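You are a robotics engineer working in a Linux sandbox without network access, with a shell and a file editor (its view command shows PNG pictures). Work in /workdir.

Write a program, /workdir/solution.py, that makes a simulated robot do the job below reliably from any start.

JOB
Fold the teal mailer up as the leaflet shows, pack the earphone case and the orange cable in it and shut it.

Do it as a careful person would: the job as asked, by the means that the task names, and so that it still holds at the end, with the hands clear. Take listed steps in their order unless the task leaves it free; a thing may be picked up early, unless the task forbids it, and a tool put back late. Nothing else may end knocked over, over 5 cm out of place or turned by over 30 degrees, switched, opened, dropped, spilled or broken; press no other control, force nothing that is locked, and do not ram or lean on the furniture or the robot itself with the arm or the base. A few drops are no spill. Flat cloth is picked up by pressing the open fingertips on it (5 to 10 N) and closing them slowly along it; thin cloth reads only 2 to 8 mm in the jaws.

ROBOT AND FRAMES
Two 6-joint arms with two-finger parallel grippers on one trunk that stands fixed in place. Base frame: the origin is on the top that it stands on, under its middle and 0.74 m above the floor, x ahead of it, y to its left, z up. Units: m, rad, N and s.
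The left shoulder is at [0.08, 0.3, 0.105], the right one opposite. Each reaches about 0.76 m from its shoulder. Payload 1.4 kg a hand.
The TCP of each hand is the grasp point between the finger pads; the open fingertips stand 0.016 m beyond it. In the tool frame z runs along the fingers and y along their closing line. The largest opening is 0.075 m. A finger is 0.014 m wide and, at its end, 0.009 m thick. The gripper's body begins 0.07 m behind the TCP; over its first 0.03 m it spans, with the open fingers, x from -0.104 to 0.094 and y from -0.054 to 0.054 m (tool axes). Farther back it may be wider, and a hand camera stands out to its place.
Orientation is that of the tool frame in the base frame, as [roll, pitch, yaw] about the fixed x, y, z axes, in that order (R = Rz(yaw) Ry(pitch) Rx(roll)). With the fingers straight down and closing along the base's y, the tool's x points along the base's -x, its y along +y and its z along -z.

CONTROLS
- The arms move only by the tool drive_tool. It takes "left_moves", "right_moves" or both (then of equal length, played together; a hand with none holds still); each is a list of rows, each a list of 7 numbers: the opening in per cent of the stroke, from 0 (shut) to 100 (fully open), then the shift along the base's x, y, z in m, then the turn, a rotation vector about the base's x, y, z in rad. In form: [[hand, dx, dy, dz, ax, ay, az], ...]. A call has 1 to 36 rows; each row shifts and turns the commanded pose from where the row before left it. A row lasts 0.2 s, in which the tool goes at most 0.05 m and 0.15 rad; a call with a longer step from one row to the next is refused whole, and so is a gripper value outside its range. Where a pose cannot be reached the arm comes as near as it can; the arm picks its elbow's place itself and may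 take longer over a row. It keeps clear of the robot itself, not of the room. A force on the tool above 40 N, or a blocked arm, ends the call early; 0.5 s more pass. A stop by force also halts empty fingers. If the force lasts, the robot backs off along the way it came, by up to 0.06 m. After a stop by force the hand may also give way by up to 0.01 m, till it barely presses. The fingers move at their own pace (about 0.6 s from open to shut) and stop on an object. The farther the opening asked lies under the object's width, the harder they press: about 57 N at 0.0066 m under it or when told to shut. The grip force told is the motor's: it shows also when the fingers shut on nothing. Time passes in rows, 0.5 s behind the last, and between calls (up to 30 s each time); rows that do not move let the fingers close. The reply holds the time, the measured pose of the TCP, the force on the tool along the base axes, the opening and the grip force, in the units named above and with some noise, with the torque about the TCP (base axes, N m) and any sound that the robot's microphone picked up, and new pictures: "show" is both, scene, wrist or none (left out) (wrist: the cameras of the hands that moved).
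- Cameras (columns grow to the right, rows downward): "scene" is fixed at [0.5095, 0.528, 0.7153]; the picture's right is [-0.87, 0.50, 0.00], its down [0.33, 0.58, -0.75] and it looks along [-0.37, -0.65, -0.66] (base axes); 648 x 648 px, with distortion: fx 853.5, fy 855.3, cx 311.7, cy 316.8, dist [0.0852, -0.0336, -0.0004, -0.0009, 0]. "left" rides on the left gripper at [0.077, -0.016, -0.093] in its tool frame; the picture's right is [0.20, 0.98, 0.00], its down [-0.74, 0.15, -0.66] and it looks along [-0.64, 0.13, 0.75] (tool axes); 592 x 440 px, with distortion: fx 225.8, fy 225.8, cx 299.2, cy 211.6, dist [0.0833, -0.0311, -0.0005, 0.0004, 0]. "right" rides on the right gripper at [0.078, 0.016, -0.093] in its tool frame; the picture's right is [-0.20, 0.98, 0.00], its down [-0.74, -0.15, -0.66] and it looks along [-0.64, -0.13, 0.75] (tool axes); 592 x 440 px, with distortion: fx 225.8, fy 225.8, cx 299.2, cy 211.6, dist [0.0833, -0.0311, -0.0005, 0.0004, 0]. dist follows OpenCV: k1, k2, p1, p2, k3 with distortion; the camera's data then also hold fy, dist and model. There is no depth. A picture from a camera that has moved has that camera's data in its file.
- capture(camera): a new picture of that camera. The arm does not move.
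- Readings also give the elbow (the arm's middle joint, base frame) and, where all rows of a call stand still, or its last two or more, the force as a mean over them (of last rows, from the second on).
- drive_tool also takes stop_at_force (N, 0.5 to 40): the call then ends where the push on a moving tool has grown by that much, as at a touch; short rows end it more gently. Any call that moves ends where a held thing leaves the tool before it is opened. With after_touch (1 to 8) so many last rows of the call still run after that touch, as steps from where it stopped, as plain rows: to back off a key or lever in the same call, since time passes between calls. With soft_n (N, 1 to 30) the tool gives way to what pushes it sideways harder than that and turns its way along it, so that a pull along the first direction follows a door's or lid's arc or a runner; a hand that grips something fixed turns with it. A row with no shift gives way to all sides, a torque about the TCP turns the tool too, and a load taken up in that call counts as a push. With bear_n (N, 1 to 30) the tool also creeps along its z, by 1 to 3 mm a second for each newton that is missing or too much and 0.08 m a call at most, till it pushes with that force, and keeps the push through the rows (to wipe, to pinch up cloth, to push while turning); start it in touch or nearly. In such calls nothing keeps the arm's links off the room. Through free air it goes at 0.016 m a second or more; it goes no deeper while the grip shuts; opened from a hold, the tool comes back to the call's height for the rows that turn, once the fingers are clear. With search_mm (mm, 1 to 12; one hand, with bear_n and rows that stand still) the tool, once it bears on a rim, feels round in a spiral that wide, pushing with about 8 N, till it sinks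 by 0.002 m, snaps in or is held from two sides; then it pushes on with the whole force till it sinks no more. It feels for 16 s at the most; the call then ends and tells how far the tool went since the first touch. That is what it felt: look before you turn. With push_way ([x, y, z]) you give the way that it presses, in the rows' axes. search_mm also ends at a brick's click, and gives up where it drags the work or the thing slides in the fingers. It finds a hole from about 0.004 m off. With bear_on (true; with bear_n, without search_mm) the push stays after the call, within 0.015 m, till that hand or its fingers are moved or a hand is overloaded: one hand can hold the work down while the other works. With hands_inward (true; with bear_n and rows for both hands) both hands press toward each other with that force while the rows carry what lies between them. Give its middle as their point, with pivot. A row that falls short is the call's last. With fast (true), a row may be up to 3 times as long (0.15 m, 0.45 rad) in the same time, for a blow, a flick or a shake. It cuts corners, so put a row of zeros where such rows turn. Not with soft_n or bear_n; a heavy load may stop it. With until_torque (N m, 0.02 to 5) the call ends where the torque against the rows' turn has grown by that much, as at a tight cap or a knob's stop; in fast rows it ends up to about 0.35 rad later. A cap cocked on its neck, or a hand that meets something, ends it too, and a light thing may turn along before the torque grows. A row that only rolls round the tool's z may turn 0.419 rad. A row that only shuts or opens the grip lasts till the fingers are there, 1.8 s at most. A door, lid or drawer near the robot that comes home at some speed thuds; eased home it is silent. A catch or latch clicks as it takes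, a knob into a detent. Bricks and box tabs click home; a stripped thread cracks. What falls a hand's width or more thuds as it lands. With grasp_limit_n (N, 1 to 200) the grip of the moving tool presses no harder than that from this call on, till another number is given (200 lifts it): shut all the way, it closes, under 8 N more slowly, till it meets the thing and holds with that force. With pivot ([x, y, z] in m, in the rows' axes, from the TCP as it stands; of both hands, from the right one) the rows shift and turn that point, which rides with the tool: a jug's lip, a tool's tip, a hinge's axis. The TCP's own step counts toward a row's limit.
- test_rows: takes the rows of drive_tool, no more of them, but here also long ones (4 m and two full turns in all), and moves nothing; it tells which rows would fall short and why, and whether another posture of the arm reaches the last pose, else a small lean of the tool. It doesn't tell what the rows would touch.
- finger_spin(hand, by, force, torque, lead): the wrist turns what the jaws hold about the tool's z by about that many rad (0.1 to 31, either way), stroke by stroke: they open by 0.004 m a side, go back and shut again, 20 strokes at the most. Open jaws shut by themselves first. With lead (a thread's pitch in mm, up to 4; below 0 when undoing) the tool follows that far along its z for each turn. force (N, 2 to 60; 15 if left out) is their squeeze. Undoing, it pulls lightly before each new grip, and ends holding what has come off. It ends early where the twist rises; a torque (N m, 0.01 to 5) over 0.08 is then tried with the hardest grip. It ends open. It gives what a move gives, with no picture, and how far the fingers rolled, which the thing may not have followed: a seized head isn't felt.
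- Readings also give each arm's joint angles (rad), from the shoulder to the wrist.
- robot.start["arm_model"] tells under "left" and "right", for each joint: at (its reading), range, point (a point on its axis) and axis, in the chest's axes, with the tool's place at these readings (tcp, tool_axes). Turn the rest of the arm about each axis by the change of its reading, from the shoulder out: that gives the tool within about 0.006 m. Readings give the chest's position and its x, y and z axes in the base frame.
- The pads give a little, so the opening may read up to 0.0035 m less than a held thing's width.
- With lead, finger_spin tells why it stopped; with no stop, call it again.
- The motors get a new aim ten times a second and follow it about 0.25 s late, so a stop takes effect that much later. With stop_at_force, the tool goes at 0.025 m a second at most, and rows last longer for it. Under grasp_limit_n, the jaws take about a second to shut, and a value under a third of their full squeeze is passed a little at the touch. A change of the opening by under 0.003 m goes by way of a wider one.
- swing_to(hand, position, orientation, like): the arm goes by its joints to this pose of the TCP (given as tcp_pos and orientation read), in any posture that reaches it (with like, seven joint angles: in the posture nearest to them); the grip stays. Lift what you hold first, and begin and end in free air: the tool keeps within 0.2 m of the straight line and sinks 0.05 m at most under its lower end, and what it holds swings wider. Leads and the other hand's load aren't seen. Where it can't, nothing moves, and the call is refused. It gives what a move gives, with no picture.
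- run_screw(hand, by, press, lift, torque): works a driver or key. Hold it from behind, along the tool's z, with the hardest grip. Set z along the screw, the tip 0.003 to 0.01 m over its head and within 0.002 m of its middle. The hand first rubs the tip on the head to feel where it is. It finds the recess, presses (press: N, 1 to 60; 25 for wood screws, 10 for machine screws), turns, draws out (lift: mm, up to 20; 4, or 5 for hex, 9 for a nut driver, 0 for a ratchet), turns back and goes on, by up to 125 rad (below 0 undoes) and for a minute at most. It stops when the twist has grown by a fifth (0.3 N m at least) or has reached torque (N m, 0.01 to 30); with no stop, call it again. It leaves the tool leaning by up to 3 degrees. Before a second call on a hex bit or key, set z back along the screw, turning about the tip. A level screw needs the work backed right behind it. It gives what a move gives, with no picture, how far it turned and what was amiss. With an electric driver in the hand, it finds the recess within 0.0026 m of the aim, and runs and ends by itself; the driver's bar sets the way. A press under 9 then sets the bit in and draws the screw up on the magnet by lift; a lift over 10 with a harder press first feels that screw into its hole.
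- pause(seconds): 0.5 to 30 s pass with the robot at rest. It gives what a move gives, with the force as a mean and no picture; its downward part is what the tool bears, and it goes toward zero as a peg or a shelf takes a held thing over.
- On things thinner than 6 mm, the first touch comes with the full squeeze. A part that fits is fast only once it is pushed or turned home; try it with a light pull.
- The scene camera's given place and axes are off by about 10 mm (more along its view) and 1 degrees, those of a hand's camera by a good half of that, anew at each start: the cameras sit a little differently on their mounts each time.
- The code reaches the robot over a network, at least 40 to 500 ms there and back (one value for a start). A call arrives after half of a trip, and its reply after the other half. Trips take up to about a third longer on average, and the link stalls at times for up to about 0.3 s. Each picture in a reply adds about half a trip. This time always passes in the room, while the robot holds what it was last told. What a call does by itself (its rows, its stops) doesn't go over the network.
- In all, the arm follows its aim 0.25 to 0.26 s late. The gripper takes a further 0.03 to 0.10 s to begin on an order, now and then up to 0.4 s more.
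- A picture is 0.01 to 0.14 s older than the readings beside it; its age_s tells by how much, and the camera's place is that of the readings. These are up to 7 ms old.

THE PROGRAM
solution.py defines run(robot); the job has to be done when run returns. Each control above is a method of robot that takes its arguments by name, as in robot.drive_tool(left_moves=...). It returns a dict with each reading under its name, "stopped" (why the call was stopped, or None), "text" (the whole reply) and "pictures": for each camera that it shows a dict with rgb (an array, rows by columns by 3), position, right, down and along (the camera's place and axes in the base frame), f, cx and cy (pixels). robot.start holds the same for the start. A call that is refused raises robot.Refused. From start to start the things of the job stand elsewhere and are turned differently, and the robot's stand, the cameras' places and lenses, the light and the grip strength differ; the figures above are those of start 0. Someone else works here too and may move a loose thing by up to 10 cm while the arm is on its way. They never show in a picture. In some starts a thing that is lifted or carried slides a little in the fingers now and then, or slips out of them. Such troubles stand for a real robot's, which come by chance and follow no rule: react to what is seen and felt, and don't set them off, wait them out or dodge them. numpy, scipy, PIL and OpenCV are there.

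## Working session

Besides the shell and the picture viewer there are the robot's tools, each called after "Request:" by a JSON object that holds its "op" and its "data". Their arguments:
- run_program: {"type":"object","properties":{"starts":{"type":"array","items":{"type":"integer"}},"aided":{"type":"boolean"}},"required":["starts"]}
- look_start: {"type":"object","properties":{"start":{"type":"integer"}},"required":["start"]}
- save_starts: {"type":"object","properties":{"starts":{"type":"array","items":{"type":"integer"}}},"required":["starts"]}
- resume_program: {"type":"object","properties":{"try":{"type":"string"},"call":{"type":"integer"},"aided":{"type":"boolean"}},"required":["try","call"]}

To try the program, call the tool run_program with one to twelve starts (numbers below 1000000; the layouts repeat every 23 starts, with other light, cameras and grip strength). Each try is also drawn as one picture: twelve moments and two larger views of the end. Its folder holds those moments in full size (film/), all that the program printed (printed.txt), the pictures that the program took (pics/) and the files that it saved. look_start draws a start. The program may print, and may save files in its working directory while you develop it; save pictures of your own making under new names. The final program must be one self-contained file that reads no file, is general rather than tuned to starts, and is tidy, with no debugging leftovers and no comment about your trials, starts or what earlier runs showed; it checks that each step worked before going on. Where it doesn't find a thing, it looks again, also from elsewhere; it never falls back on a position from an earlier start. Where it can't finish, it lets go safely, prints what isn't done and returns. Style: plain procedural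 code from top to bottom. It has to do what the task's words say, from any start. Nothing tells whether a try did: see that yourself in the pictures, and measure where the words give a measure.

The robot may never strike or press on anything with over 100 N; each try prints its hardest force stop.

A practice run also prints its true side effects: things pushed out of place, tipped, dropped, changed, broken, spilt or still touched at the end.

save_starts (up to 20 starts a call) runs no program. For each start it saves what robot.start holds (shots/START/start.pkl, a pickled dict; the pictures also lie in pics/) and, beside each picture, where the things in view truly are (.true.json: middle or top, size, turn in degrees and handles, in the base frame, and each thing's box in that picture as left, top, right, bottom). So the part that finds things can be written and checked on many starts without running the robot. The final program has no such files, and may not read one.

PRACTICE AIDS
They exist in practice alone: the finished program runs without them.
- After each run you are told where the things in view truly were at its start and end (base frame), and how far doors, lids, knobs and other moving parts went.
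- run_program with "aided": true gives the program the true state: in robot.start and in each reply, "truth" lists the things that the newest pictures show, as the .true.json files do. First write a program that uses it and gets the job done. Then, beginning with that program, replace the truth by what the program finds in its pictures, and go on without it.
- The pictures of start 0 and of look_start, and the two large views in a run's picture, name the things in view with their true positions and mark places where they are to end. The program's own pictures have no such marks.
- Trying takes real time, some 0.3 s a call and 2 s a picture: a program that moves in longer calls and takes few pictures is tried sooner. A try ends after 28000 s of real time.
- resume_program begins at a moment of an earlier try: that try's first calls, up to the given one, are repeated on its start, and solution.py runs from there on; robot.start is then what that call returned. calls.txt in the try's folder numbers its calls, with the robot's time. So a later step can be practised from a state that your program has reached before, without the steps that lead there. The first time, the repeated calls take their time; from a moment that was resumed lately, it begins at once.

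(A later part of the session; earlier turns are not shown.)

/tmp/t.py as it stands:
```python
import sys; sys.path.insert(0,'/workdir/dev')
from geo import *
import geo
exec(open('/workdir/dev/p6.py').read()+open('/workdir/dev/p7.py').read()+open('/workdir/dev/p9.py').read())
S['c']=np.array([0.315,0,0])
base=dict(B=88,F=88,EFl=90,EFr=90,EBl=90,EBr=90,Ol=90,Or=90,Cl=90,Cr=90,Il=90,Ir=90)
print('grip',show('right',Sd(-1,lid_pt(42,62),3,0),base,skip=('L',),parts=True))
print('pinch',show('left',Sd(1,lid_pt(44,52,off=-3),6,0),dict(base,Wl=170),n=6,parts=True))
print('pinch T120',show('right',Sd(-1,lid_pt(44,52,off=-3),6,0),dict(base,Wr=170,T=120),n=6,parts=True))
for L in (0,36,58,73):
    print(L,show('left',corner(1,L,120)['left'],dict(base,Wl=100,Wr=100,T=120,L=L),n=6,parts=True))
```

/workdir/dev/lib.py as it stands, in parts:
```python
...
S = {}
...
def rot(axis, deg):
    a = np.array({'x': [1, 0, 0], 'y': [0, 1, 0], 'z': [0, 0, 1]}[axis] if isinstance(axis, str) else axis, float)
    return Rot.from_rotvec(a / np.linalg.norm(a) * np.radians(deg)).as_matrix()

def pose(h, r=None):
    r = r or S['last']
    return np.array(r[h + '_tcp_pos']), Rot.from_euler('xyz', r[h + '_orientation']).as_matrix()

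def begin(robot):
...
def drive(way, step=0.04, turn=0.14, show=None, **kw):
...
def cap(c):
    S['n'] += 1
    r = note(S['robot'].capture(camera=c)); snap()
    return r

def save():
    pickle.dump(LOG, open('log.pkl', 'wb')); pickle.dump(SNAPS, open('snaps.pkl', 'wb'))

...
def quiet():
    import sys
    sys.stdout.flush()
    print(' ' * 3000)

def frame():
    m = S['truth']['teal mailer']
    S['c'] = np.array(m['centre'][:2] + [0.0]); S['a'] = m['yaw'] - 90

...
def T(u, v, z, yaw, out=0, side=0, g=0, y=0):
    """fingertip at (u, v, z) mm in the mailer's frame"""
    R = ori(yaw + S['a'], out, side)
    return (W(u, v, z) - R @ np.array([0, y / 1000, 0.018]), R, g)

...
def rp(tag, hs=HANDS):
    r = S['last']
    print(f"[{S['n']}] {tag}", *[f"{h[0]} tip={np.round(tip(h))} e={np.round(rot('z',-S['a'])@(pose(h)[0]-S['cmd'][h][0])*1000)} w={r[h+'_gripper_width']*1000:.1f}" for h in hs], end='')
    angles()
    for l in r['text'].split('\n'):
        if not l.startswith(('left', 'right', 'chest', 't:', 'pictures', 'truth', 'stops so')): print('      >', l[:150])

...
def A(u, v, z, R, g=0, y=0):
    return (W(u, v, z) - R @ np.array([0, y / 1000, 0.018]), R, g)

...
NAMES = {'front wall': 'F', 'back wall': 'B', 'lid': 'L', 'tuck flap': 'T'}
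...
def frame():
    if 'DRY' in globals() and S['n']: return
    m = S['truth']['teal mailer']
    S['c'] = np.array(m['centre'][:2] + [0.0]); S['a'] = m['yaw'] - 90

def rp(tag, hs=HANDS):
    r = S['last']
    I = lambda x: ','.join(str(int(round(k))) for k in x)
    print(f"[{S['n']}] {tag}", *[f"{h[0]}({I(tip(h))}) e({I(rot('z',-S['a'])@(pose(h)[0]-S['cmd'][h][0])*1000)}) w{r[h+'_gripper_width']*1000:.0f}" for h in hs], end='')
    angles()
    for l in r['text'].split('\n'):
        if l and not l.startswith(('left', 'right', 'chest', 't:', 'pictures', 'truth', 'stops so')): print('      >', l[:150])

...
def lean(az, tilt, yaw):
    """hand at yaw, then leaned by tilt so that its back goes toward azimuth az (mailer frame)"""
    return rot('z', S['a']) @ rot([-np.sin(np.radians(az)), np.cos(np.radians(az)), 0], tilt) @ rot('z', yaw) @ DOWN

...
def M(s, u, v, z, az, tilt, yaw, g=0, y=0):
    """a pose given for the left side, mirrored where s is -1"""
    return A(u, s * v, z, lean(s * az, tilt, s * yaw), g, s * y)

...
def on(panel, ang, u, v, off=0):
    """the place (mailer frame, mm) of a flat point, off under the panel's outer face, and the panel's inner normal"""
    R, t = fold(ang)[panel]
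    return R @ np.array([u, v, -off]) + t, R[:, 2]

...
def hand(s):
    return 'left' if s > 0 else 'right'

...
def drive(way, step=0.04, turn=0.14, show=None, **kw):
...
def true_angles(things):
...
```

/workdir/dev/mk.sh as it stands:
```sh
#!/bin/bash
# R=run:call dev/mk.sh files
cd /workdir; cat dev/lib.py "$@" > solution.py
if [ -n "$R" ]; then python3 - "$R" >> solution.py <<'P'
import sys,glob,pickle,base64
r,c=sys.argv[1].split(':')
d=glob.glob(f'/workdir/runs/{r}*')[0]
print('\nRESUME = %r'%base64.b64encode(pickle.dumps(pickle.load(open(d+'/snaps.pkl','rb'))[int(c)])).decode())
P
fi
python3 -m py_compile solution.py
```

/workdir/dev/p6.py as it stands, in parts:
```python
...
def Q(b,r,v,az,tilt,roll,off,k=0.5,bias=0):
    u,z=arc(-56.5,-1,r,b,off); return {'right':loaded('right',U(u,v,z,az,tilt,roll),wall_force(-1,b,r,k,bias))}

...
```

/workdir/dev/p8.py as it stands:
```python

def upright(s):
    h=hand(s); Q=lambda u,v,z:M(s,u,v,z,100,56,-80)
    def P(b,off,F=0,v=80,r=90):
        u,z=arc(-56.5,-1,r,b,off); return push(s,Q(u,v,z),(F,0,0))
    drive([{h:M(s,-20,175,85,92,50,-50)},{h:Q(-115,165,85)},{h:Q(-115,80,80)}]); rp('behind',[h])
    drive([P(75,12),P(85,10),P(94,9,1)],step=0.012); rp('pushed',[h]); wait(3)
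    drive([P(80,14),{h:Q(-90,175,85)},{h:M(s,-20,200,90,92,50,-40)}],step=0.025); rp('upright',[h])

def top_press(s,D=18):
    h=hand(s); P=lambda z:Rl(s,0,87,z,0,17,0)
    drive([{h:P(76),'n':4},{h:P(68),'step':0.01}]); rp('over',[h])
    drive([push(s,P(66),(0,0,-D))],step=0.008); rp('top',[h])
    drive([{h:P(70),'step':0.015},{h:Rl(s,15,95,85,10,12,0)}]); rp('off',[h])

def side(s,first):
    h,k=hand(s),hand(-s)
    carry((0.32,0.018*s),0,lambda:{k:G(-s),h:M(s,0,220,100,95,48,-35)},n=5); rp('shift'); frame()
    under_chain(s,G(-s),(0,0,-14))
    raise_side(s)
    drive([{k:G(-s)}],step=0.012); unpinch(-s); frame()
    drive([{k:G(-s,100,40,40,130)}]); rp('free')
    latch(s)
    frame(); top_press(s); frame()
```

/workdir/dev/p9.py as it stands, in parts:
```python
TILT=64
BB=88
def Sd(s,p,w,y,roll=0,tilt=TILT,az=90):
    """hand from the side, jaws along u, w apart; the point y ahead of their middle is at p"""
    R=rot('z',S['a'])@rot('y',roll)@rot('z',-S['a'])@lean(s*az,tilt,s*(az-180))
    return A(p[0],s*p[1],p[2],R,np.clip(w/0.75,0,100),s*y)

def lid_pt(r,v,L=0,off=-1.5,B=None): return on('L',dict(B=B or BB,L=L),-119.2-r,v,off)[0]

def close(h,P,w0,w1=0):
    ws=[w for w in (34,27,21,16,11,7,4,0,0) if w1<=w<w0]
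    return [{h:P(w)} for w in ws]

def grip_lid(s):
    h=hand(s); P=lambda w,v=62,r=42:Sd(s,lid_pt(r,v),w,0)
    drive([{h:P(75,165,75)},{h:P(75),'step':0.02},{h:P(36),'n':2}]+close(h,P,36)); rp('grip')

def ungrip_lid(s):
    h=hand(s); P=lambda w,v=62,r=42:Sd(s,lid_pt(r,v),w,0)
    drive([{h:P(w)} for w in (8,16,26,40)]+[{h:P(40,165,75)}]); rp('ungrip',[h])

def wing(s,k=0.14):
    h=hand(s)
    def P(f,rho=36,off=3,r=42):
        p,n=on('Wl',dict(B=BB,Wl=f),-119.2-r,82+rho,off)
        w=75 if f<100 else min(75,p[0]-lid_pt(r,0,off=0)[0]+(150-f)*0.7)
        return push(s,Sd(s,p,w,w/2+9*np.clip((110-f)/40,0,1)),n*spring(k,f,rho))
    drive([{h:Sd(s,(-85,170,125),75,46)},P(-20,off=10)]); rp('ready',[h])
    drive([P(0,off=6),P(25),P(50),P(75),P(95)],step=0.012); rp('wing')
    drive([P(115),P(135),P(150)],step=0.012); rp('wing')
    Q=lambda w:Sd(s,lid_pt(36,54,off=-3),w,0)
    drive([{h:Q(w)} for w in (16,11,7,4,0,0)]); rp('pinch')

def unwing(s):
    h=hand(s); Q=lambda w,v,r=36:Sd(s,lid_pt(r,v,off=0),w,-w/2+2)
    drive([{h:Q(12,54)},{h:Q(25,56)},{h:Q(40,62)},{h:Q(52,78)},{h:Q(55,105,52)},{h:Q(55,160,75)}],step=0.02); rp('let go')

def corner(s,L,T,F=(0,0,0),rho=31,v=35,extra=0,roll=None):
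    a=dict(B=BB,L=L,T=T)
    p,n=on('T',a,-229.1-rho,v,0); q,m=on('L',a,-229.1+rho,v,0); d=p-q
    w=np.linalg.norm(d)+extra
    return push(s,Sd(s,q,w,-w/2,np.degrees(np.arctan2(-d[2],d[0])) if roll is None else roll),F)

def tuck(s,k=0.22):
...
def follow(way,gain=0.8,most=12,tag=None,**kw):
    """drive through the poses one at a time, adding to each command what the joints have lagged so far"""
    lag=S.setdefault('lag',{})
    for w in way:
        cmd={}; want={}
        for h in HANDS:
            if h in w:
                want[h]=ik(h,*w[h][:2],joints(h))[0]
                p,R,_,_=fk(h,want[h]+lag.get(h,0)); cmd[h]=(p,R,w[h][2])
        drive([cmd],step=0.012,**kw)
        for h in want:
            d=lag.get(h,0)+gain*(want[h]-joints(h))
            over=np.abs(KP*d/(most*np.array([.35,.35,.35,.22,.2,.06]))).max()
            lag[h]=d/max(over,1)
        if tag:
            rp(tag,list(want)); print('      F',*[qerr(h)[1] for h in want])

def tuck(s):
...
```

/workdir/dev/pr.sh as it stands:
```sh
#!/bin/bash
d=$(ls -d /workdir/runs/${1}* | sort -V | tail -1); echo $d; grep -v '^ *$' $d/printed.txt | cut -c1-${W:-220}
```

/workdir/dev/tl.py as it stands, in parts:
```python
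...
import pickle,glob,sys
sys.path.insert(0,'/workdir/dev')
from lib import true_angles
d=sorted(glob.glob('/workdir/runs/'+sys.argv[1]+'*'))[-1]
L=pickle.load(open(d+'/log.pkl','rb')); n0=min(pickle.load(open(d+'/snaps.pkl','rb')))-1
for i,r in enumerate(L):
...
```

View /tmp/a.png

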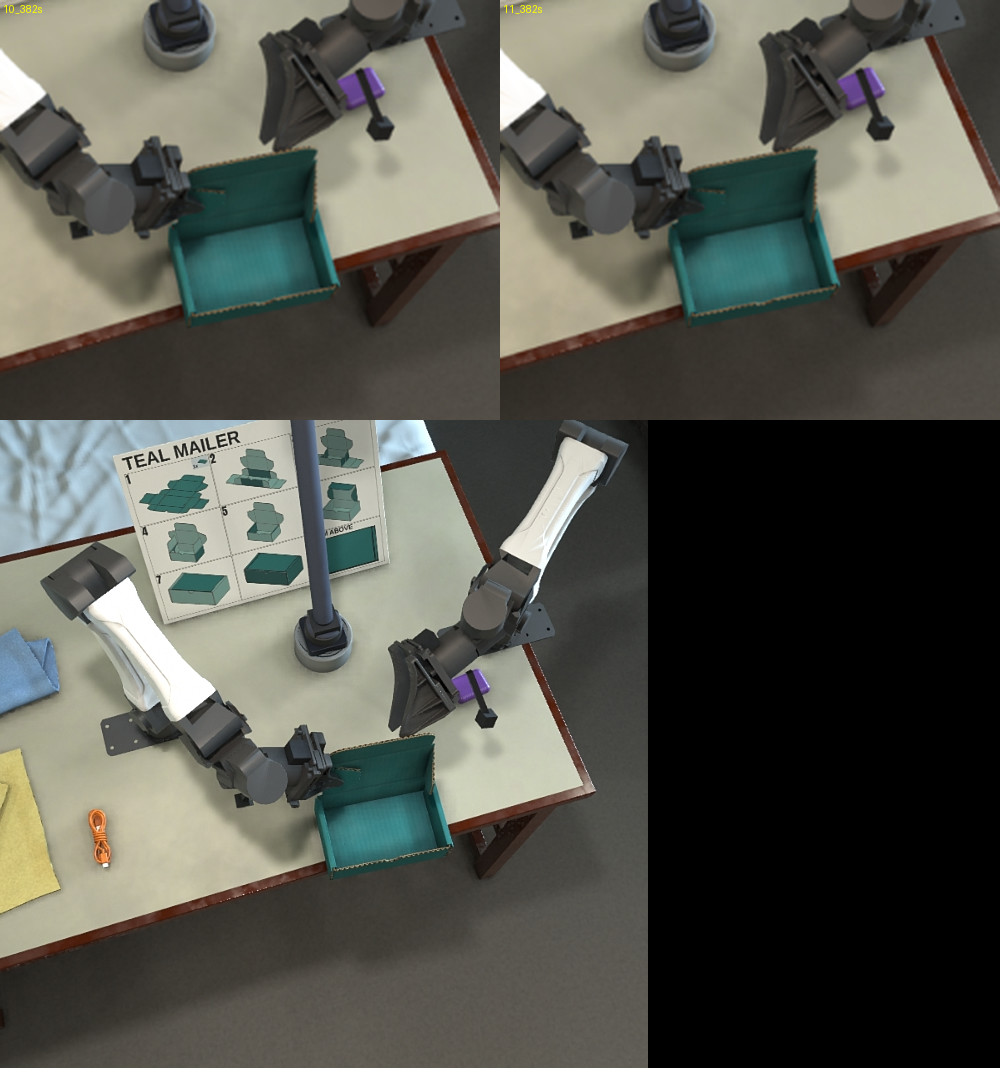

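```bash
cd /workdir; python3 - <<'E'
s=open('dev/p9.py').read()
s=s.replace("""lean(s*az,tilt,s*(az-180))
    return A(p[0],s*p[1],p[2],R,np.clip(w/0.75,0,100),s*y)""","""lean(s*az,tilt,az-180 if s>0 else -az)
    return A(p[0],s*p[1],p[2],R,np.clip(w/0.75,0,100),y)""")
open('dev/p9.py','w').write(s)
E
cat > dev/m.py <<'E'

def run(robot):
    begin(robot); frame(); S['ang']=None
    drive([{'left':Sd(1,(0,190,130),75,0),'right':M(-1,-10,200,110,90,50,0)},{'right':Sd(-1,(-30,190,130),75,0)}]); rp('clear'); frame()
    grip_lid(-1); frame()
    wing(1)
    ungrip_lid(-1)
    wing(-1)
    unwing(1); frame()
    tuck(1)
    cap('scene')
    save(); quiet()
E
R=063:113 dev/mk.sh dev/p6.py dev/p7.py dev/p8.py dev/p9.py dev/m.py; python3 dev/dry.py 16; python3 /tmp/t.py
```

```text
dry ok
grip m=-0.07 Wr/fing:-1 Wr/body:3 Cr/fing:28 Or/fing:28
pinch m=0.61 L/fing:-1 Wl/fing:-1 T/fing:1 T/body:18 L/body:31 Wl/body:34
pinch T120 m=-0.14 L/fing:-1 Wr/fing:-1 T/fing:26 Cr/fing:28 Or/fing:28 B/fing:29
0 m=0.5 L/fing:0 T/fing:0 Wl/fing:7 L/body:33 Wl/body:36 T/body:37
36 m=0.55 L/fing:0 T/fing:0 Wl/fing:7 L/body:33 Wl/body:36 T/body:37
58 m=0.39 L/fing:0 T/fing:0 Wl/fing:7 F/fing:27 L/body:33 Cl/fing:34
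73 m=0.3 F/fing:0 L/fing:0 T/fing:0 Wl/fing:7 Cl/fing:10 EFl/fing:11DRY call 115 right margin -0.07 row 8 [ 0.27 -0.21  2.66  0.2   0.52  2.13]
DRY call 116 left margin 0.02 row 5 [-0.13 -0.5   2.39  1.52  0.47 -1.86]
DRY call 120 right margin -0.07 row 0 [ 0.27 -0.21  2.66  0.2   0.52  2.13]
DRY call 123 right margin -0.10 row 3 [ 0.31 -0.17  2.64  0.18  0.48  2.16]
DRY call 124 right margin -0.13 row 0 [ 0.3  -0.18  2.68  0.1   0.54  2.19]
DRY call 127 right margin -0.13 row 0 [ 0.3  -0.18  2.68  0.1   0.54  2.19]
DRY call 128 right margin -0.13 row 0 [ 0.3  -0.18  2.68  0.1   0.54  2.19]
DRY call 129 right margin -0.13 row 0 [ 0.3  -0.18  2.68  0.1   0.54  2.19]
DRY call 130 right margin -0.13 row 0 [ 0.3  -0.18  2.68  0.1   0.54  2.19]
DRY call 131 right margin -0.13 row 0 [ 0.3  -0.18  2.68  0.1   0.54  2.19]
DRY call 132 right margin -0.13 row 0 [ 0.3  -0.18  2.68  0.1   0.54  2.19]
DRY call 133 right margin -0.13 row 0 [ 0.3  -0.18  2.68  0.1   0.54  2.19]
DRY call 134 right margin -0.13 row 0 [ 0.3  -0.18  2.68  0.1   0.54  2.19]
DRY call 135 right margin -0.13 row 0 [ 0.3  -0.18  2.68  0.1   0.54  2.19]
DRY call 136 right margin -0.13 row 0 [ 0.3  -0.18  2.68  0.1   0.54  2.19]
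DRY call 137 right margin -0.13 row 0 [ 0.3  -0.18  2.68  0.1   0.54  2.19]
```

```bash
cd /workdir; python3 - <<'E'
s=open('dev/p9.py').read()
s=s.replace("""lean(s*az,tilt,az-180 if s>0 else -az)
    return A(p[0],s*p[1],p[2],R,np.clip(w/0.75,0,100),y)""","""lean(s*az,tilt,s*(az-180))
    return A(p[0],s*p[1],p[2],R,np.clip(w/0.75,0,100),s*y)""")
s=s.replace("lid_pt(36,54,off=-3)","lid_pt(30,59,off=-3)").replace("off=3,r=42","off=3,r=38").replace("Q=lambda w,v,r=36","Q=lambda w,v,r=30").replace("Q(12,54)},{h:Q(25,56)},{h:Q(40,62)}","Q(12,59)},{h:Q(25,60)},{h:Q(40,65)}").replace("TILT=64","TILT=70").replace("rho=36,off=3","rho=32,off=3")
s=s.replace("tilt=TILT,az=90","tilt=None,az=90").replace("lean(s*az,tilt,","lean(s*az,tilt or TILT,")
open('dev/p9.py','w').write(s)
E
cat > dev/m.py <<'E'

def run(robot):
    begin(robot); frame(); S['ang']=None
    drive([{'left':Sd(1,(0,190,130),75,0),'right':Sd(-1,(-30,190,130),75,0)}]); rp('clear'); frame()
    grip_lid(-1); frame()
    wing(1)
    ungrip_lid(-1)
    wing(-1)
    unwing(1); frame()
    tuck(1)
    cap('scene')
    save(); quiet()
E
R=063:113 dev/mk.sh dev/p6.py dev/p7.py dev/p8.py dev/p9.py dev/m.py; python3 dev/dry.py 16; sed -i 's/lid_pt(44,52/lid_pt(30,59/' /tmp/t.py; python3 /tmp/t.py
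```

```text
dry ok
grip m=0.48 Wr/fing:-1 Wr/body:4 T/fing:17 T/body:37
pinch m=0.47 L/fing:-1 Wl/fing:-1 T/fing:21 B/fing:28 Cl/fing:29 Il/fing:29
pinch T120 m=0.47 L/fing:-1 Wr/fing:-1 T/fing:14 B/fing:28 Cr/fing:29 Ir/fing:29
0 m=0.43 L/fing:-1 T/fing:-1 Wl/fing:4 L/body:33 Wl/body:36 T/body:38
36 m=0.46 L/fing:-1 T/fing:-1 Wl/fing:4 L/body:33 Wl/body:36 T/body:38
58 m=0.32 L/fing:-1 T/fing:-1 Wl/fing:4 F/fing:25 Cl/fing:30 Il/fing:30
73 m=0.23 L/fing:-1 T/fing:-1 F/fing:0 Ol/fing:5 Wl/fing:5 Cl/fing:6DRY call 114 left margin -0.02 row 6 [-0.19  0.11  1.97  1.53  0.39 -2.08]
DRY call 114 right margin -0.07 row 6 [-0.21  0.02  2.08  1.57  0.41 -2.13]
DRY call 115 right margin -0.02 row 0 [-0.19 -0.03  2.11  1.54  0.4  -2.08]
DRY call 116 left margin -0.12 row 5 [-0.22 -0.39  2.43  1.65  0.41 -2.16]
DRY call 121 right margin -0.11 row 3 [-0.22 -0.39  2.43  1.65  0.41 -2.15]
DRY call 126 left margin -0.03 row 4 [-0.08 -0.66  2.29  1.56  0.34 -1.81]
```

```bash
cd /workdir; python3 - <<'E'
s=open('dev/p9.py').read()
s=s.replace("TILT=70","TILT=61")
s=s.replace("w/2+9*np.clip((110-f)/40,0,1)),n*spring","w/2+9*np.clip((110-f)/40,0,1),tilt=np.interp(f,(75,135),(61,70))),n*spring")
s=s.replace("lid_pt(30,59,off=-3),w,0)","lid_pt(30,59,off=-3),w,0,tilt=70)").replace("lid_pt(30,59,off=-3),0,0)","lid_pt(30,59,off=-3),0,0,tilt=70)")
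s=s.replace("Sd(s,lid_pt(r,v,off=0),w,-w/2+2)","Sd(s,lid_pt(r,v,off=0),w,-w/2+2,tilt=np.interp(v,(60,110),(70,60)))")
s=s.replace("v=62,r=42","v=68,r=42")
open('dev/p9.py','w').write(s)
E
R=063:113 dev/mk.sh dev/p6.py dev/p7.py dev/p8.py dev/p9.py dev/m.py; python3 dev/dry.py 16
```

```text
dry ok
```

Request:
{"op": "resume_program", "data": {"try": "063_start16", "call": 113, "aided": true}}

```text
start 16: the program ran to its end; ended at 387 s after 25 calls; force stops 0; side effects: parcel lid is still touched; picture: runs/065_start16/film.png
truly, at the start (base frame, m): teal mailer middle [0.182, -0.076, 0.002], turned 77.0 degrees; earphone case middle [0.148, 0.215, 0.01], turned 98.0 degrees; teal mailer inside top [0.179, -0.075, 0.003], turned 77.0 degrees; orange cable middle [0.228, -0.438, 0.009], turned 178.0 degrees; yellow cloth middle [0.181, -0.615, 0.006]; teal mailer right inner wall middle [0.226, 0.113, 0.002], turned to 0.0 degrees (shut 90.0, open 0.0); blue towel middle [-0.093, -0.617, 0.01]; teal mailer right wall top middle [0.218, 0.08, 0.002], turned to 0.0 degrees (shut 90.0, open 0.0); teal mailer left inner wall middle [0.139, -0.265, 0.002], turned to 0.0 degrees (shut 90.0, open 0.0); teal mailer right front ear middle [0.292, 0.017, 0.002], turned to -0.0 degrees (shut 90.0, open 0.0); teal mailer right outer wall middle [0.21, 0.046, 0.002], turned to -0.0 degrees (shut 90.0, open 0.0); teal mailer left wall top middle [0.147, -0.232, 0.002], turned to 0.0 degrees (shut 90.0, open 0.0); teal mailer left front ear middle [0.241, -0.207, 0.002], turned to -0.0 degrees (shut 90.0, open 0.0); teal mailer left outer wall middle [0.155, -0.198, 0.002], turned to -0.0 degrees (shut 90.0, open 0.0); teal mailer right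 back ear middle [0.123, 0.056, 0.002], turned to 0.0 degrees (shut 90.0, open 0.0); teal mailer left back ear middle [0.072, -0.169, 0.002], turned to 0.0 degrees (shut 90.0, open 0.0)
truly, at the end (base frame, m): teal mailer middle [0.377, 0.0, 0.002], turned 90.0 degrees; earphone case middle [0.148, 0.215, 0.01], turned 98.0 degrees; teal mailer inside top [0.374, 0.0, 0.005], turned 90.0 degrees; orange cable middle [0.228, -0.438, 0.009], turned 178.0 degrees; teal mailer left lid wing middle [0.346, -0.106, 0.131], turned to 9.8 degrees (shut 90.0, open 0.0); teal mailer lid middle [0.342, -0.001, 0.131], turned to 1.4 degrees (shut 90.0, open 0.0); teal mailer right lid wing middle [0.345, 0.104, 0.131], turned to 9.6 degrees (shut 90.0, open 0.0); teal mailer tuck flap middle [0.356, -0.001, 0.213], turned to -0.3 degrees (shut 90.0, open 0.0); teal mailer left back ear middle [0.352, -0.091, 0.041], turned to 89.5 degrees (shut 90.0, open 0.0); teal mailer back wall middle [0.327, -0.001, 0.046], turned to 85.9 degrees (shut 90.0, open 0.0); teal mailer left wall top middle [0.392, -0.091, 0.064], turned to 87.1 degrees (shut 90.0, open 0.0); teal mailer left inner wall middle [0.385, -0.087, 0.034], turned to 92.2 degrees (shut 90.0, open 0.0); teal mailer left outer wall middle [0.385, -0.094, 0.033], turned to 89.5 degrees (shut 90.0, open 0.0); teal mailer right wall top middle [0.391, 0.09, 0.064], turned to 87.5 degrees (shut 90.0, open 0.0); teal mailer right back ear middle [0.351, 0.09, 0.041], turned to 89.5 degrees (shut 90.0, open 0.0); teal mailer left front ear middle [0.416, -0.09, 0.025], turned to 89.5 degrees (shut 90.0, open 0.0)
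truly, parts that move: teal mailer right inner wall turns from 90 (shut) to 0 (open) degrees: 0 at the start, 0 to 91.8 on the way, 91.8 at the end; teal mailer right wall top turns from 90 (shut) to 0 (open) degrees: 0 at the start, 0 to 87.6 on the way, 87.5 at the end; teal mailer left inner wall turns from 90 (shut) to 0 (open) degrees: 0 at the start, 0 to 92.2 on the way, 92.2 at the end; teal mailer right front ear turns from 90 (shut) to 0 (open) degrees: -0 at the start, -0 to 89.5 on the way, 89.5 at the end; teal mailer right outer wall turns from 90 (shut) to 0 (open) degrees: -0 at the start, -0 to 89.5 on the way, 89.5 at the end; teal mailer left wall top turns from 90 (shut) to 0 (open) degrees: 0 at the start, 0 to 87.2 on the way, 87.1 at the end; teal mailer left front ear turns from 90 (shut) to 0 (open) degrees: -0 at the start, -0 to 89.5 on the way, 89.5 at the end; teal mailer left outer wall turns from 90 (shut) to 0 (open) degrees: -0 at the start, -0 to 89.5 on the way, 89.5 at the end
```

```bash
cd /workdir; dev/pr.sh | sed -E 's/ (C|E[FB]|I|O)[lr]=[0-9]+//g' | cut -c1-190
```

```text
/workdir/runs/065_start16
[114] clear l(-3,186,130) e(-3,-4,0) w75 r(-32,-190,129) e(-2,1,-1) w75   [314, 0, 2] 88.0 0 B=85 F=89 Wr=13
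[115] grip l(-3,186,130) e(-3,-4,0) w75 r(-62,-67,106) e(-2,1,0) w3   [312, 2, 2] 89.0 0 B=85 F=89
[116] ready l(-129,105,102) e(-1,-3,1) w75   [312, 2, 2] 89.0 0 B=85 F=89
[117] wing l(-76,82,106) e(-5,5,-4) w75 r(-43,-75,107) e(15,-5,1) w2   [339, -16, 3] 82.0 1 B=85 F=89 Wl=28 Wr=3
[118] wing l(-73,56,107) e(6,4,5) w21 r(-46,-75,107) e(12,-5,1) w2   [333, -13, 2] 84.0 0 B=85 Wl=13 Wr=2
[119] pinch l(-58,56,102) e(0,-3,8) w0 r(-47,-74,107) e(11,-5,1) w2   [334, -12, 3] 84.0 1 B=85 Wl=19 Wr=2
[120] ungrip r(-63,-163,139) e(-1,3,0) w40   [328, -16, 2] 80.0 0 B=85 F=89 Wl=11 Wr=7
[121] ready r(-126,-105,103) e(2,3,1) w75   [328, -16, 2] 80.0 0 B=85 F=89 Wl=11 Wr=7
[122] wing l(-49,59,101) e(9,0,6) w0 r(-61,-88,105) e(9,-10,-5) w75   [352, 8, 2] 93.0 0 B=85 L=4 Wl=21 Wr=6
[123] wing l(-48,58,103) e(10,-1,8) w0 r(-79,-51,103) e(1,1,1) w21   [350, 8, 2] 92.0 0 B=85 F=89 L=4 Wl=19 Wr=8
[124] pinch l(-48,58,103) e(9,-1,8) w0 r(-59,-58,94) e(-1,1,0) w0   [350, 8, 2] 92.0 0 B=85 L=4 Wl=19 Wr=8
[125] let go l(-39,159,140) e(-1,-1,1) w56 r(-59,-58,94) e(-1,1,0) w0   [370, 0, 2] 85.0 0 B=86 F=89 Wl=10 Wr=8
[126] ready l(-135,33,198) e(1,-2,-4) w75   [370, 0, 2] 85.0 0 B=86 F=89 Wl=10 Wr=8
[127] tuck l(-118,34,201) e(-1,-1,-1) w75 r(-61,-58,93) e(-3,1,-1) w0   [375, 0, 2] 89.0 10 B=86 F=89 Wl=10 Wr=10
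      F [ 0.1 -0.1  0.3] [-0.2 -1.6  1.4]
[128] tuck l(-107,34,201) e(0,-2,-2) w75 r(-57,-59,94) e(-1,1,-1) w0   [377, 0, 2] 90.0 10 B=86 F=89 Wl=10 Wr=10
      F [-0.1  0.6  1.1] [-0.  -0.5  0.6]
[129] tuck l(-98,35,198) e(-1,-2,0) w75 r(-58,-58,95) e(0,1,0) w0   [377, 0, 2] 90.0 10 B=86 F=89 Wl=10 Wr=10
      F [0.1 0.4 0.6] [-0.1 -0.9  0.9]
[130] tuck l(-91,35,196) e(-2,-1,1) w75 r(-58,-58,95) e(0,1,0) w0   [377, 0, 2] 90.0 10 B=86 F=89 Wl=10 Wr=10
      F [ 0.3 -0.9  0. ] [-0.1 -1.2  1. ]
[131] tuck l(-81,35,185) e(0,-2,-1) w75 r(-58,-59,94) e(0,1,-1) w0   [377, 0, 2] 90.0 9 B=86 F=79 Wl=10 Wr=10
      F [-0.1  0.7  0.7] [-0.4 -1.5  1.5]
[132] tuck l(-75,34,183) e(0,-2,1) w75 r(-58,-59,94) e(0,2,-2) w0   [377, 0, 2] 90.0 10 B=86 F=78 Wl=10 Wr=10
      F [-0.2  0.5  0.5] [-0.6 -1.5  1.8]
[133] tuck l(-67,35,171) e(0,-2,0) w75 r(-59,-59,95) e(0,2,-1) w0   [377, 0, 2] 90.0 12 B=86 F=77 Wl=10 Wr=10
      F [-0.2  0.8  0.8] [-0.4 -1.4  1.4]
[134] tuck l(-63,36,162) e(-1,-1,0) w75 r(-59,-58,95) e(-1,3,0) w0   [377, 0, 2] 90.0 13 B=86 F=76 Wl=10 Wr=10
      F [ 0.4 -0.1  0.3] [-0.6 -2.6  1.8]
[135] tuck l(-60,36,159) e(-1,0,1) w75 r(-58,-59,95) e(0,2,0) w0   [377, 0, 2] 90.0 13 B=86 F=75 Wl=10 Wr=10
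      F [ 1.1 -1.7 -0.6] [-0.3 -1.8  1.3]
[136] V l(-41,35,162) e(0,0,1) w56 r(-60,-60,93) e(-2,2,-1) w0   [377, 0, 2] 90.0 15 B=86 F=74 Wl=10 Wr=10
      F [ 0.8 -1.1 -0.3] [-0.1 -1.8  1.5]
[137] V l(-46,35,155) e(0,-1,0) w41 r(-59,-60,93) e(-2,1,-2) w0   [377, 0, 2] 90.0 13 B=86 F=76 Wl=10 Wr=10
      F [-0.7  0.9  0.6] [-0.1 -1.6  1.5]
```

```bash
cd /workdir; cat >> dev/p9.py <<'E'

def lid_hold(s,w=0,v=62,r=42): return Sd(s,lid_pt(r,v),w,0)
def wing_hold(s,w=0): return Sd(s,lid_pt(32,58,off=-3),w,0,tilt=70)

def grip_lid(s):
    h=hand(s); P=lambda w,v=62,r=42:lid_hold(s,w,v,r)
    drive([{h:P(75,165,75)},{h:P(75),'step':0.02},{h:P(36),'n':2}]+close(h,P,36)); rp('grip')

def ungrip_lid(s):
    h=hand(s); P=lambda w,v=62,r=42:lid_hold(s,w,v,r)
    drive([{h:P(w)} for w in (8,16,26,40)]+[{h:P(40,165,75)}]); rp('ungrip',[h])

def wing(s,H):
    h,k=hand(s),hand(-s)
    def P(f,rho=41,r=54,off=3):
        p,n=on('Wl',dict(B=BB,Wl=f),-119.2-r,82+rho,off)
        w=75 if f<100 else min(75,p[0]-lid_pt(r,0,off=0)[0]+(150-f)*0.7)
        return {h:Sd(s,p,w,w/2+9*np.clip((110-f)/40,0,1),tilt=np.interp(f,(75,135),(61,70))),k:H}
    drive([{h:Sd(s,(-85,170,125),75,46)},P(-20,off=10)]); rp('ready',[h])
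    S['lag']={}
    follow([P(8),P(26),P(44),P(62),P(80,40),P(98,38,50),P(116,35,45),P(135,32,40)],tag='wing')
    drive([{h:wing_hold(s,w),k:H} for w in (24,16,11,7,4,0,0)],step=0.012); rp('pinch')

def unwing(s):
    h=hand(s); Q=lambda w,v,r=32:Sd(s,lid_pt(r,v,off=0),w,-w/2+2,tilt=np.interp(v,(60,110),(70,60)))
    drive([{h:Q(12,58)},{h:Q(25,60)},{h:Q(40,65)},{h:Q(52,78)},{h:Q(55,105,45)},{h:Q(55,160,75)}],step=0.02); rp('let go')

def tuck(s,H):
    h,k=hand(s),hand(-s)
    def P(f,roll,rho=38,off=6):
        p,n=on('T',dict(B=BB,T=f),-229.1-rho,35,off)
        return {h:Sd(s,p,75,37.5+9*np.clip((110-f)/60,0,1),roll),k:H}
    drive([{h:Sd(s,(-90,150,190),75,46,-10)},{h:Sd(s,(-90,35,210),75,46,-10)}]); rp('ready',[h])
    S['lag']={}
    follow([P(5,-10),P(22,-10),P(38,-15),P(54,-20),P(70,-20),P(85,-25),P(100,-30)],tag='tuck')
    follow([{**corner(s,0,100,extra=14),k:H},{**corner(s,0,103),k:H}],tag='V')
E
sed -i "s/rp(tag,list(want)); print('      F',\*\[qerr(h)\[1\] for h in want\])/rp(tag+' '+' '.join(str(qerr(h)[1]) for h in want),list(want))/" dev/p9.py
cat > dev/m.py <<'E'

def run(robot):
    begin(robot); frame(); S['ang']=None
    grip_lid(-1); frame()
    wing(1,lid_hold(-1))
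    ungrip_lid(-1)
    wing(-1,wing_hold(1))
    unwing(1); frame()
    tuck(1,wing_hold(-1))
    save(); quiet()
E
R=065:114 dev/mk.sh dev/p6.py dev/p7.py dev/p8.py dev/p9.py dev/m.py; python3 dev/dry.py 16
```

```text
dry okDRY call 116 left margin 0.02 row 5 [-0.11 -0.47  2.34  1.52  0.52 -1.86]
```

Request:
{"op": "resume_program", "data": {"try": "065_start16", "call": 114, "aided": true}}

```text
start 16: the program ran to its end; ended at 401 s after 33 calls; force stops 0; side effects: parcel left dust is still touched; picture: runs/066_start16/film.png
truly, at the start (base frame, m): teal mailer middle [0.182, -0.076, 0.002], turned 77.0 degrees; earphone case middle [0.148, 0.215, 0.01], turned 98.0 degrees; teal mailer inside top [0.179, -0.075, 0.003], turned 77.0 degrees; orange cable middle [0.228, -0.438, 0.009], turned 178.0 degrees; yellow cloth middle [0.181, -0.615, 0.006]; teal mailer right inner wall middle [0.226, 0.113, 0.002], turned to 0.0 degrees (shut 90.0, open 0.0); blue towel middle [-0.093, -0.617, 0.01]; teal mailer right wall top middle [0.218, 0.08, 0.002], turned to 0.0 degrees (shut 90.0, open 0.0); teal mailer left inner wall middle [0.139, -0.265, 0.002], turned to 0.0 degrees (shut 90.0, open 0.0); teal mailer right front ear middle [0.292, 0.017, 0.002], turned to -0.0 degrees (shut 90.0, open 0.0); teal mailer right outer wall middle [0.21, 0.046, 0.002], turned to -0.0 degrees (shut 90.0, open 0.0); teal mailer left wall top middle [0.147, -0.232, 0.002], turned to 0.0 degrees (shut 90.0, open 0.0); teal mailer left front ear middle [0.241, -0.207, 0.002], turned to -0.0 degrees (shut 90.0, open 0.0); teal mailer left outer wall middle [0.155, -0.198, 0.002], turned to -0.0 degrees (shut 90.0, open 0.0); teal mailer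 right back ear middle [0.123, 0.056, 0.002], turned to 0.0 degrees (shut 90.0, open 0.0); teal mailer left back ear middle [0.072, -0.169, 0.002], turned to 0.0 degrees (shut 90.0, open 0.0)
truly, at the end (base frame, m): teal mailer middle [0.375, 0.006, 0.007], turned 86.0 degrees; earphone case middle [0.148, 0.215, 0.01], turned 98.0 degrees; teal mailer inside top [0.371, 0.006, 0.009], turned 86.0 degrees; orange cable middle [0.228, -0.438, 0.009], turned 178.0 degrees; teal mailer left lid wing middle [0.317, -0.102, 0.118], turned to 16.0 degrees (shut 90.0, open 0.0); teal mailer tuck flap middle [0.322, -0.003, 0.207], turned to 0.9 degrees (shut 90.0, open 0.0); teal mailer lid middle [0.317, 0.002, 0.125], turned to 7.3 degrees (shut 90.0, open 0.0); teal mailer right lid wing middle [0.33, 0.106, 0.131], turned to 15.0 degrees (shut 90.0, open 0.0); teal mailer left back ear middle [0.335, -0.084, 0.033], turned to 89.5 degrees (shut 90.0, open 0.0); teal mailer left wall top middle [0.369, -0.088, 0.065], turned to 87.1 degrees (shut 90.0, open 0.0); teal mailer left inner wall middle [0.369, -0.082, 0.034], turned to 92.2 degrees (shut 90.0, open 0.0); teal mailer left outer wall middle [0.369, -0.089, 0.033], turned to 89.5 degrees (shut 90.0, open 0.0); teal mailer back wall middle [0.316, 0.008, 0.039], turned to 86.1 degrees (shut 90.0, open 0.0); teal mailer left front ear middle [0.401, -0.088, 0.032], turned to 89.5 degrees (shut 90.0, open 0.0); teal mailer right wall top middle [0.38, 0.092, 0.076], turned to 87.5 degrees (shut 90.0, open 0.0); teal mailer right inner wall middle [0.38, 0.09, 0.045], turned to 91.8 degrees (shut 90.0, open 0.0)
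truly, parts that move: teal mailer right inner wall turns from 90 (shut) to 0 (open) degrees: 0 at the start, 0 to 91.8 on the way, 91.8 at the end; teal mailer right wall top turns from 90 (shut) to 0 (open) degrees: 0 at the start, 0 to 87.6 on the way, 87.5 at the end; teal mailer left inner wall turns from 90 (shut) to 0 (open) degrees: 0 at the start, 0 to 92.2 on the way, 92.2 at the end; teal mailer right front ear turns from 90 (shut) to 0 (open) degrees: -0 at the start, -0 to 89.5 on the way, 89.5 at the end; teal mailer right outer wall turns from 90 (shut) to 0 (open) degrees: -0 at the start, -0 to 89.5 on the way, 89.5 at the end; teal mailer left wall top turns from 90 (shut) to 0 (open) degrees: 0 at the start, 0 to 87.2 on the way, 87.1 at the end; teal mailer left front ear turns from 90 (shut) to 0 (open) degrees: -0 at the start, -0 to 89.5 on the way, 89.5 at the end; teal mailer left outer wall turns from 90 (shut) to 0 (open) degrees: -0 at the start, -0 to 89.5 on the way, 89.5 at the end
```

```bash
cd /workdir; dev/pr.sh | sed -E 's/ (C|E[FB]|I|O)[lr]=[0-9]+//g' | cut -c1-190
```

```text
/workdir/runs/066_start16
[115] grip l(-3,186,130) e(-3,-4,0) w74 r(-62,-61,106) e(-2,1,0) w2   [311, 2, 2] 90.0 0 B=85 F=89
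[116] ready l(-133,113,117) e(-1,-3,0) w74   [309, 5, 2] 91.0 1 B=85 F=89
[117] wing [2.  1.1 1.9] [-0.2  1.1  0.1] l(-111,119,118) e(-5,-4,0) w74 r(-60,-61,106) e(0,1,0) w3   [311, 3, 2] 90.0 0 B=85 F=89 Wl=8 Wr=2
[118] wing [2.8 1.6 1.6] [-0.8  2.6 -0.3] l(-99,119,119) e(-10,-5,-1) w75 r(-55,-62,107) e(5,0,1) w3   [319, -1, 2] 89.0 0 B=85 F=89 Wl=10 Wr=2
[119] wing [2.6 1.9 1. ] [-1.3  3.8 -0.7] l(-87,117,118) e(-13,-3,-1) w75 r(-52,-64,106) e(12,-3,1) w3   [323, -4, 2] 87.0 0 B=85 F=89 Wl=15 Wr=3
[120] wing [2.4 0.8 0.9] [-1.6  6.6 -2. ] l(-72,108,117) e(-12,-2,-3) w75 r(-53,-65,106) e(18,-5,1) w3   [324, -7, 2] 86.0 0 B=85 F=89 Wl=40 Wr=4
[121] wing [1.6 0.6 1.8] [-2.   6.8 -1.9] l(-61,95,117) e(-8,-1,-6) w75 r(-59,-63,106) e(18,-5,0) w3   [315, 0, 2] 89.0 0 B=85 Wl=79 Wr=2
[122] wing [ 0.7 -1.4  0.6] [-1.4  4.3 -1.2] l(-55,82,119) e(-2,0,-2) w75 r(-68,-58,108) e(11,-1,2) w2   [301, 11, 4] 93.0 1 B=86 Wl=53
[123] wing [0.2 0.2 0.6] [-0.6  1.7 -0.5] l(-54,70,113) e(-1,-1,0) w59 r(-69,-58,107) e(5,2,2) w2   [298, 12, 3] 93.0 1 B=85 Wl=46
[124] wing [ 1.  -1.5 -0.4] [-0.4  1.  -0.3] l(-55,63,106) e(-3,-1,0) w38 r(-64,-61,106) e(3,2,3) w2   [305, 6, 2] 92.0 0 B=85 Wl=41
[125] pinch l(-58,58,106) e(0,0,10) w3 r(-56,-67,106) e(4,-5,0) w2   [316, -4, 2] 90.0 0 B=86
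[126] ungrip r(-62,-165,135) e(-1,0,-4) w40   [317, -5, 2] 91.0 0 B=86 F=89 Wr=6
[127] ready r(-133,-115,117) e(-2,2,0) w75   [318, -5, 2] 91.0 0 B=86 F=89 Wr=6
[128] wing [ 0.8 -4.1 -3.2] [ 0.3 -1.3  2. ] l(-58,56,106) e(0,-2,9) w3 r(-107,-123,115) e(-1,0,-4) w75   [318, -5, 2] 91.0 0 B=86 F=89 Wr=6
[129] wing [ 0.7 -2.1 -3.6] [1.8 1.8 0.8] l(-55,53,106) e(4,-7,16) w3 r(-96,-120,118) e(-4,1,-3) w75   [321, -8, 2] 91.0 0 B=86 F=89 Wr=14
[130] wing [ 0.3 -1.4 -4.2] [ 2.2  2.8 -0.3] l(-53,54,104) e(9,-10,22) w3 r(-87,-117,118) e(-9,-1,-3) w75   [324, -6, 2] 93.0 0 B=86 F=89 Wl=2 Wr=21
[131] wing [-0.1 -4.5 -6.2] [ 1.9  3.1 -0.2] l(-49,57,104) e(18,-10,28) w3 r(-73,-108,116) e(-8,-4,-6) w75   [332, 1, 2] 96.0 0 B=86 F=89 Wl=3 Wr=26
[132] wing [-1.3 -7.7 -7.5] [2.8 4.6 0.2] l(-44,59,103) e(30,-9,32) w3 r(-72,-96,115) e(-12,-6,-10) w75   [339, 5, 2] 97.0 0 B=86 F=89 Wl=3 Wr=19
[133] wing [ -2.2 -11.9  -9.4] [ 3.6  7.6 -1.1] l(-42,61,101) e(43,-7,33) w3 r(-69,-84,113) e(-17,-8,-12) w75   [342, 8, 2] 98.0 0 B=86 F=89 Wl=3 Wr=23
[134] wing [ -3.2 -16.  -10.8] [ 3.9 12.1 -3.1] l(-42,62,99) e(54,-5,33) w3 r(-54,-73,113) e(-12,-10,-10) w58   [345, 10, 2] 99.0 0 B=86 F=89 Wl=4 Wr=27
[135] wing [ -4.6 -19.  -11.3] [ 2.7  5.3 -0.2] l(-47,61,97) e(61,-3,31) w3 r(-57,-57,109) e(-15,-3,-8) w38   [344, 9, 5] 98.0 3 B=86 F=92 L=2 Wl=4 Wr=19
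[136] pinch l(-44,58,103) e(13,0,7) w2 r(-54,-58,101) e(4,0,5) w0   [345, 2, 8] 94.0 7 B=86 L=4 Wr=12
[137] let go l(-37,157,136) e(0,-3,-3) w56 r(-54,-58,101) e(4,0,5) w0   [345, 2, 7] 94.0 5 B=86 Wl=15 Wr=11
[138] ready l(-137,36,202) e(-2,1,0) w75   [345, 2, 6] 94.0 5 B=86 F=89 Wl=15 Wr=10
[139] tuck [-0.5 -0.   0.5] [ 0.6  2.  -1.1] l(-116,34,203) e(-2,-1,-1) w75 r(-60,-56,101) e(-1,2,5) w0   [348, 7, 2] 101.0 0 B=86 F=89 L=4 Wl=15 Wr=12
[140] tuck [-0.3  0.2  0.7] [-0.2  0.5 -1.5] l(-103,35,203) e(-2,-1,-2) w75 r(-57,-56,100) e(1,3,8) w0   [350, 8, 2] 100.0 1 B=86 F=89 L=6 Wl=15 Wr=12
[141] tuck [-0.1  0.4  0.2] [-0.6  0.2 -1.9] l(-91,32,202) e(-2,-4,4) w75 r(-56,-57,99) e(3,4,10) w0   [355, 8, 5] 97.0 2 B=86 F=89 L=7 Wl=15 Wr=14
[142] tuck [-1.   2.   0.1] [-1.   0.2 -2.1] l(-78,31,195) e(1,-7,10) w75 r(-55,-57,98) e(6,4,11) w0   [359, 7, 5] 95.0 2 B=86 F=89 L=9 Wl=15 Wr=13
[143] tuck [-1.2  2.2  0.5] [-1.6 -1.5 -1.8] l(-71,35,180) e(1,-7,8) w75 r(-56,-57,97) e(8,4,11) w0   [363, 6, 4] 93.0 1 B=86 F=89 L=10 Wl=15 Wr=14
[144] tuck [-0.8  2.2  1.1] [-1.6 -1.7 -1.8] l(-65,37,164) e(-1,-6,3) w75 r(-57,-57,96) e(9,5,11) w0   [368, 6, 5] 90.0 2 B=86 F=89 L=9 Wl=15 Wr=15
[145] tuck [-1.8  3.1  2.2] [-1.6 -1.9 -1.6] l(-57,35,154) e(0,-6,1) w75 r(-58,-58,96) e(9,4,10) w0   [374, 6, 6] 87.0 3 B=86 F=89 L=9 Wl=15 Wr=16
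[146] V [-2.3  2.8  1.9] [-1.2 -0.9 -2. ] l(-43,37,159) e(-1,-4,-1) w56 r(-60,-58,96) e(7,4,10) w0   [375, 6, 7] 86.0 3 B=86 F=89 L=8 Wl=15 Wr=16
[147] V [-3.2  3.9  2.4] [-0.3  0.9 -2.6] l(-46,35,156) e(0,-4,-1) w41 r(-61,-58,96) e(5,3,10) w0   [375, 6, 7] 86.0 4 B=86 F=89 L=7 Wl=15 Wr=16
```

```bash
cd /workdir; cat > /tmp/t2.py <<'E'
import sys,glob; sys.path.insert(0,'/workdir/dev')
from lib import *
def go_(run,h,a,b,s):
    d=sorted(glob.glob('/workdir/runs/'+run+'*'))[-1]
    L=pickle.load(open(d+'/log.pkl','rb')); n0=min(pickle.load(open(d+'/snaps.pkl','rb')))-1
    ref=None
    for i,r in enumerate(L):
        if not a<=n0+i<=b: continue
        t=r['truth']; t=t['things'] if isinstance(t,dict) else t
        by={NAMES.get(x['name'].replace('teal mailer ',''),x['name']):x for x in t}
        m=by['teal mailer']; an=true_angles(t)
        hp=np.array(m['centre'])*1000+rot('z',m['yaw']-90)@(on('L',an,-175,82*s,-1.5)[0]-[0,0,1.5])
        w=by.get('Wl' if s>0 else 'Wr'); pv=np.array(w['pivot'])*1000 if w else None
        p,R=pose(h,r); p=p*1000
        if ref is None: ref=R.T@(hp-p)
        print(n0+i,'true',np.round(hp),'pivot',pv,'pred',np.round(p+R@ref),'W',an.get('Wl' if s>0 else 'Wr'))
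go_('066','right',115,125,1); go_('065','right',115,119,1); go_('063','right',115,119,1); go_('063','left',120,124,-1)
E
python3 /tmp/t2.py
```

```text
115 true [245.  84. 120.] pivot [245.  85. 117.] pred [245.  84. 120.] W 1.2
116 true [242.  86. 120.] pivot [240.  85. 117.] pred [240.  83. 120.] W 1.2
117 true [245.  85. 120.] pivot [245.  85. 117.] pred [242.  83. 120.] W 8.3
118 true [255.  82. 120.] pivot [254.  83. 118.] pred [248.  83. 119.] W 10.2
119 true [262.  81. 120.] pivot [262.  81. 118.] pred [252.  81. 119.] W 15.3
120 true [264.  79. 120.] pivot [265.  80. 118.] pred [252.  80. 119.] W 40.3
121 true [251.  83. 120.] pivot [251.  83. 118.] pred [242.  82. 119.] W 79.3
122 true [232.  90. 122.] pivot [232.  87. 121.] pred [229.  86. 124.] W 53.2
123 true [229.  90. 121.] pivot [229.  88. 120.] pred [228.  86. 123.] W 46.2
124 true [237.  86. 120.] pivot [237.  86. 118.] pred [234.  84. 121.] W 41.3
125 true [251.  78. 120.] pivot [251.  78. 117.] pred [249.  78. 118.] W -1.0
115 true [247.  85. 120.] pivot [248.  85. 117.] pred [247.  85. 120.] W 1.2
116 true [247.  85. 120.] pivot [247.  85. 117.] pred [247.  85. 120.] W 1.2
117 true [284.  74. 121.] pivot [285.  76. 117.] pred [276.  78. 116.] W 27.5
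118 true [276.  75. 120.] pivot [276.  77. 117.] pred [272.  78. 117.] W 12.8
119 true [277.  76. 121.] pivot [275.  77. 117.] pred [271.  78. 117.] W 18.7
115 true [244.  85. 120.] pivot [244.  85. 118.] pred [244.  85. 120.] W 1.1
116 true [244.  85. 120.] pivot [244.  85. 118.] pred [244.  85. 120.] W 1.1
117 true [259.  82. 120.] pivot [258.  83. 117.] pred [253.  83. 119.] W 99.3
118 true [245.  83. 120.] pivot [246.  83. 117.] pred [245.  84. 120.] W 170.7
119 true [248.  83. 120.] pivot [248.  84. 117.] pred [246.  84. 119.] W 172.0
120 true [245. -81. 120.] pivot [244. -80. 117.] pred [245. -81. 120.] W 6.3
121 true [245. -81. 120.] pivot [244. -80. 117.] pred [245. -81. 120.] W 6.3
122 true [253. -79. 120.] pivot [253. -79. 118.] pred [250. -80. 119.] W 102.9
123 true [240. -78. 120.] pivot [240. -79. 118.] pred [246. -80. 120.] W 171.9
124 true [249. -80. 120.] pivot [249. -80. 118.] pred [245. -80. 121.] W 172.0
```

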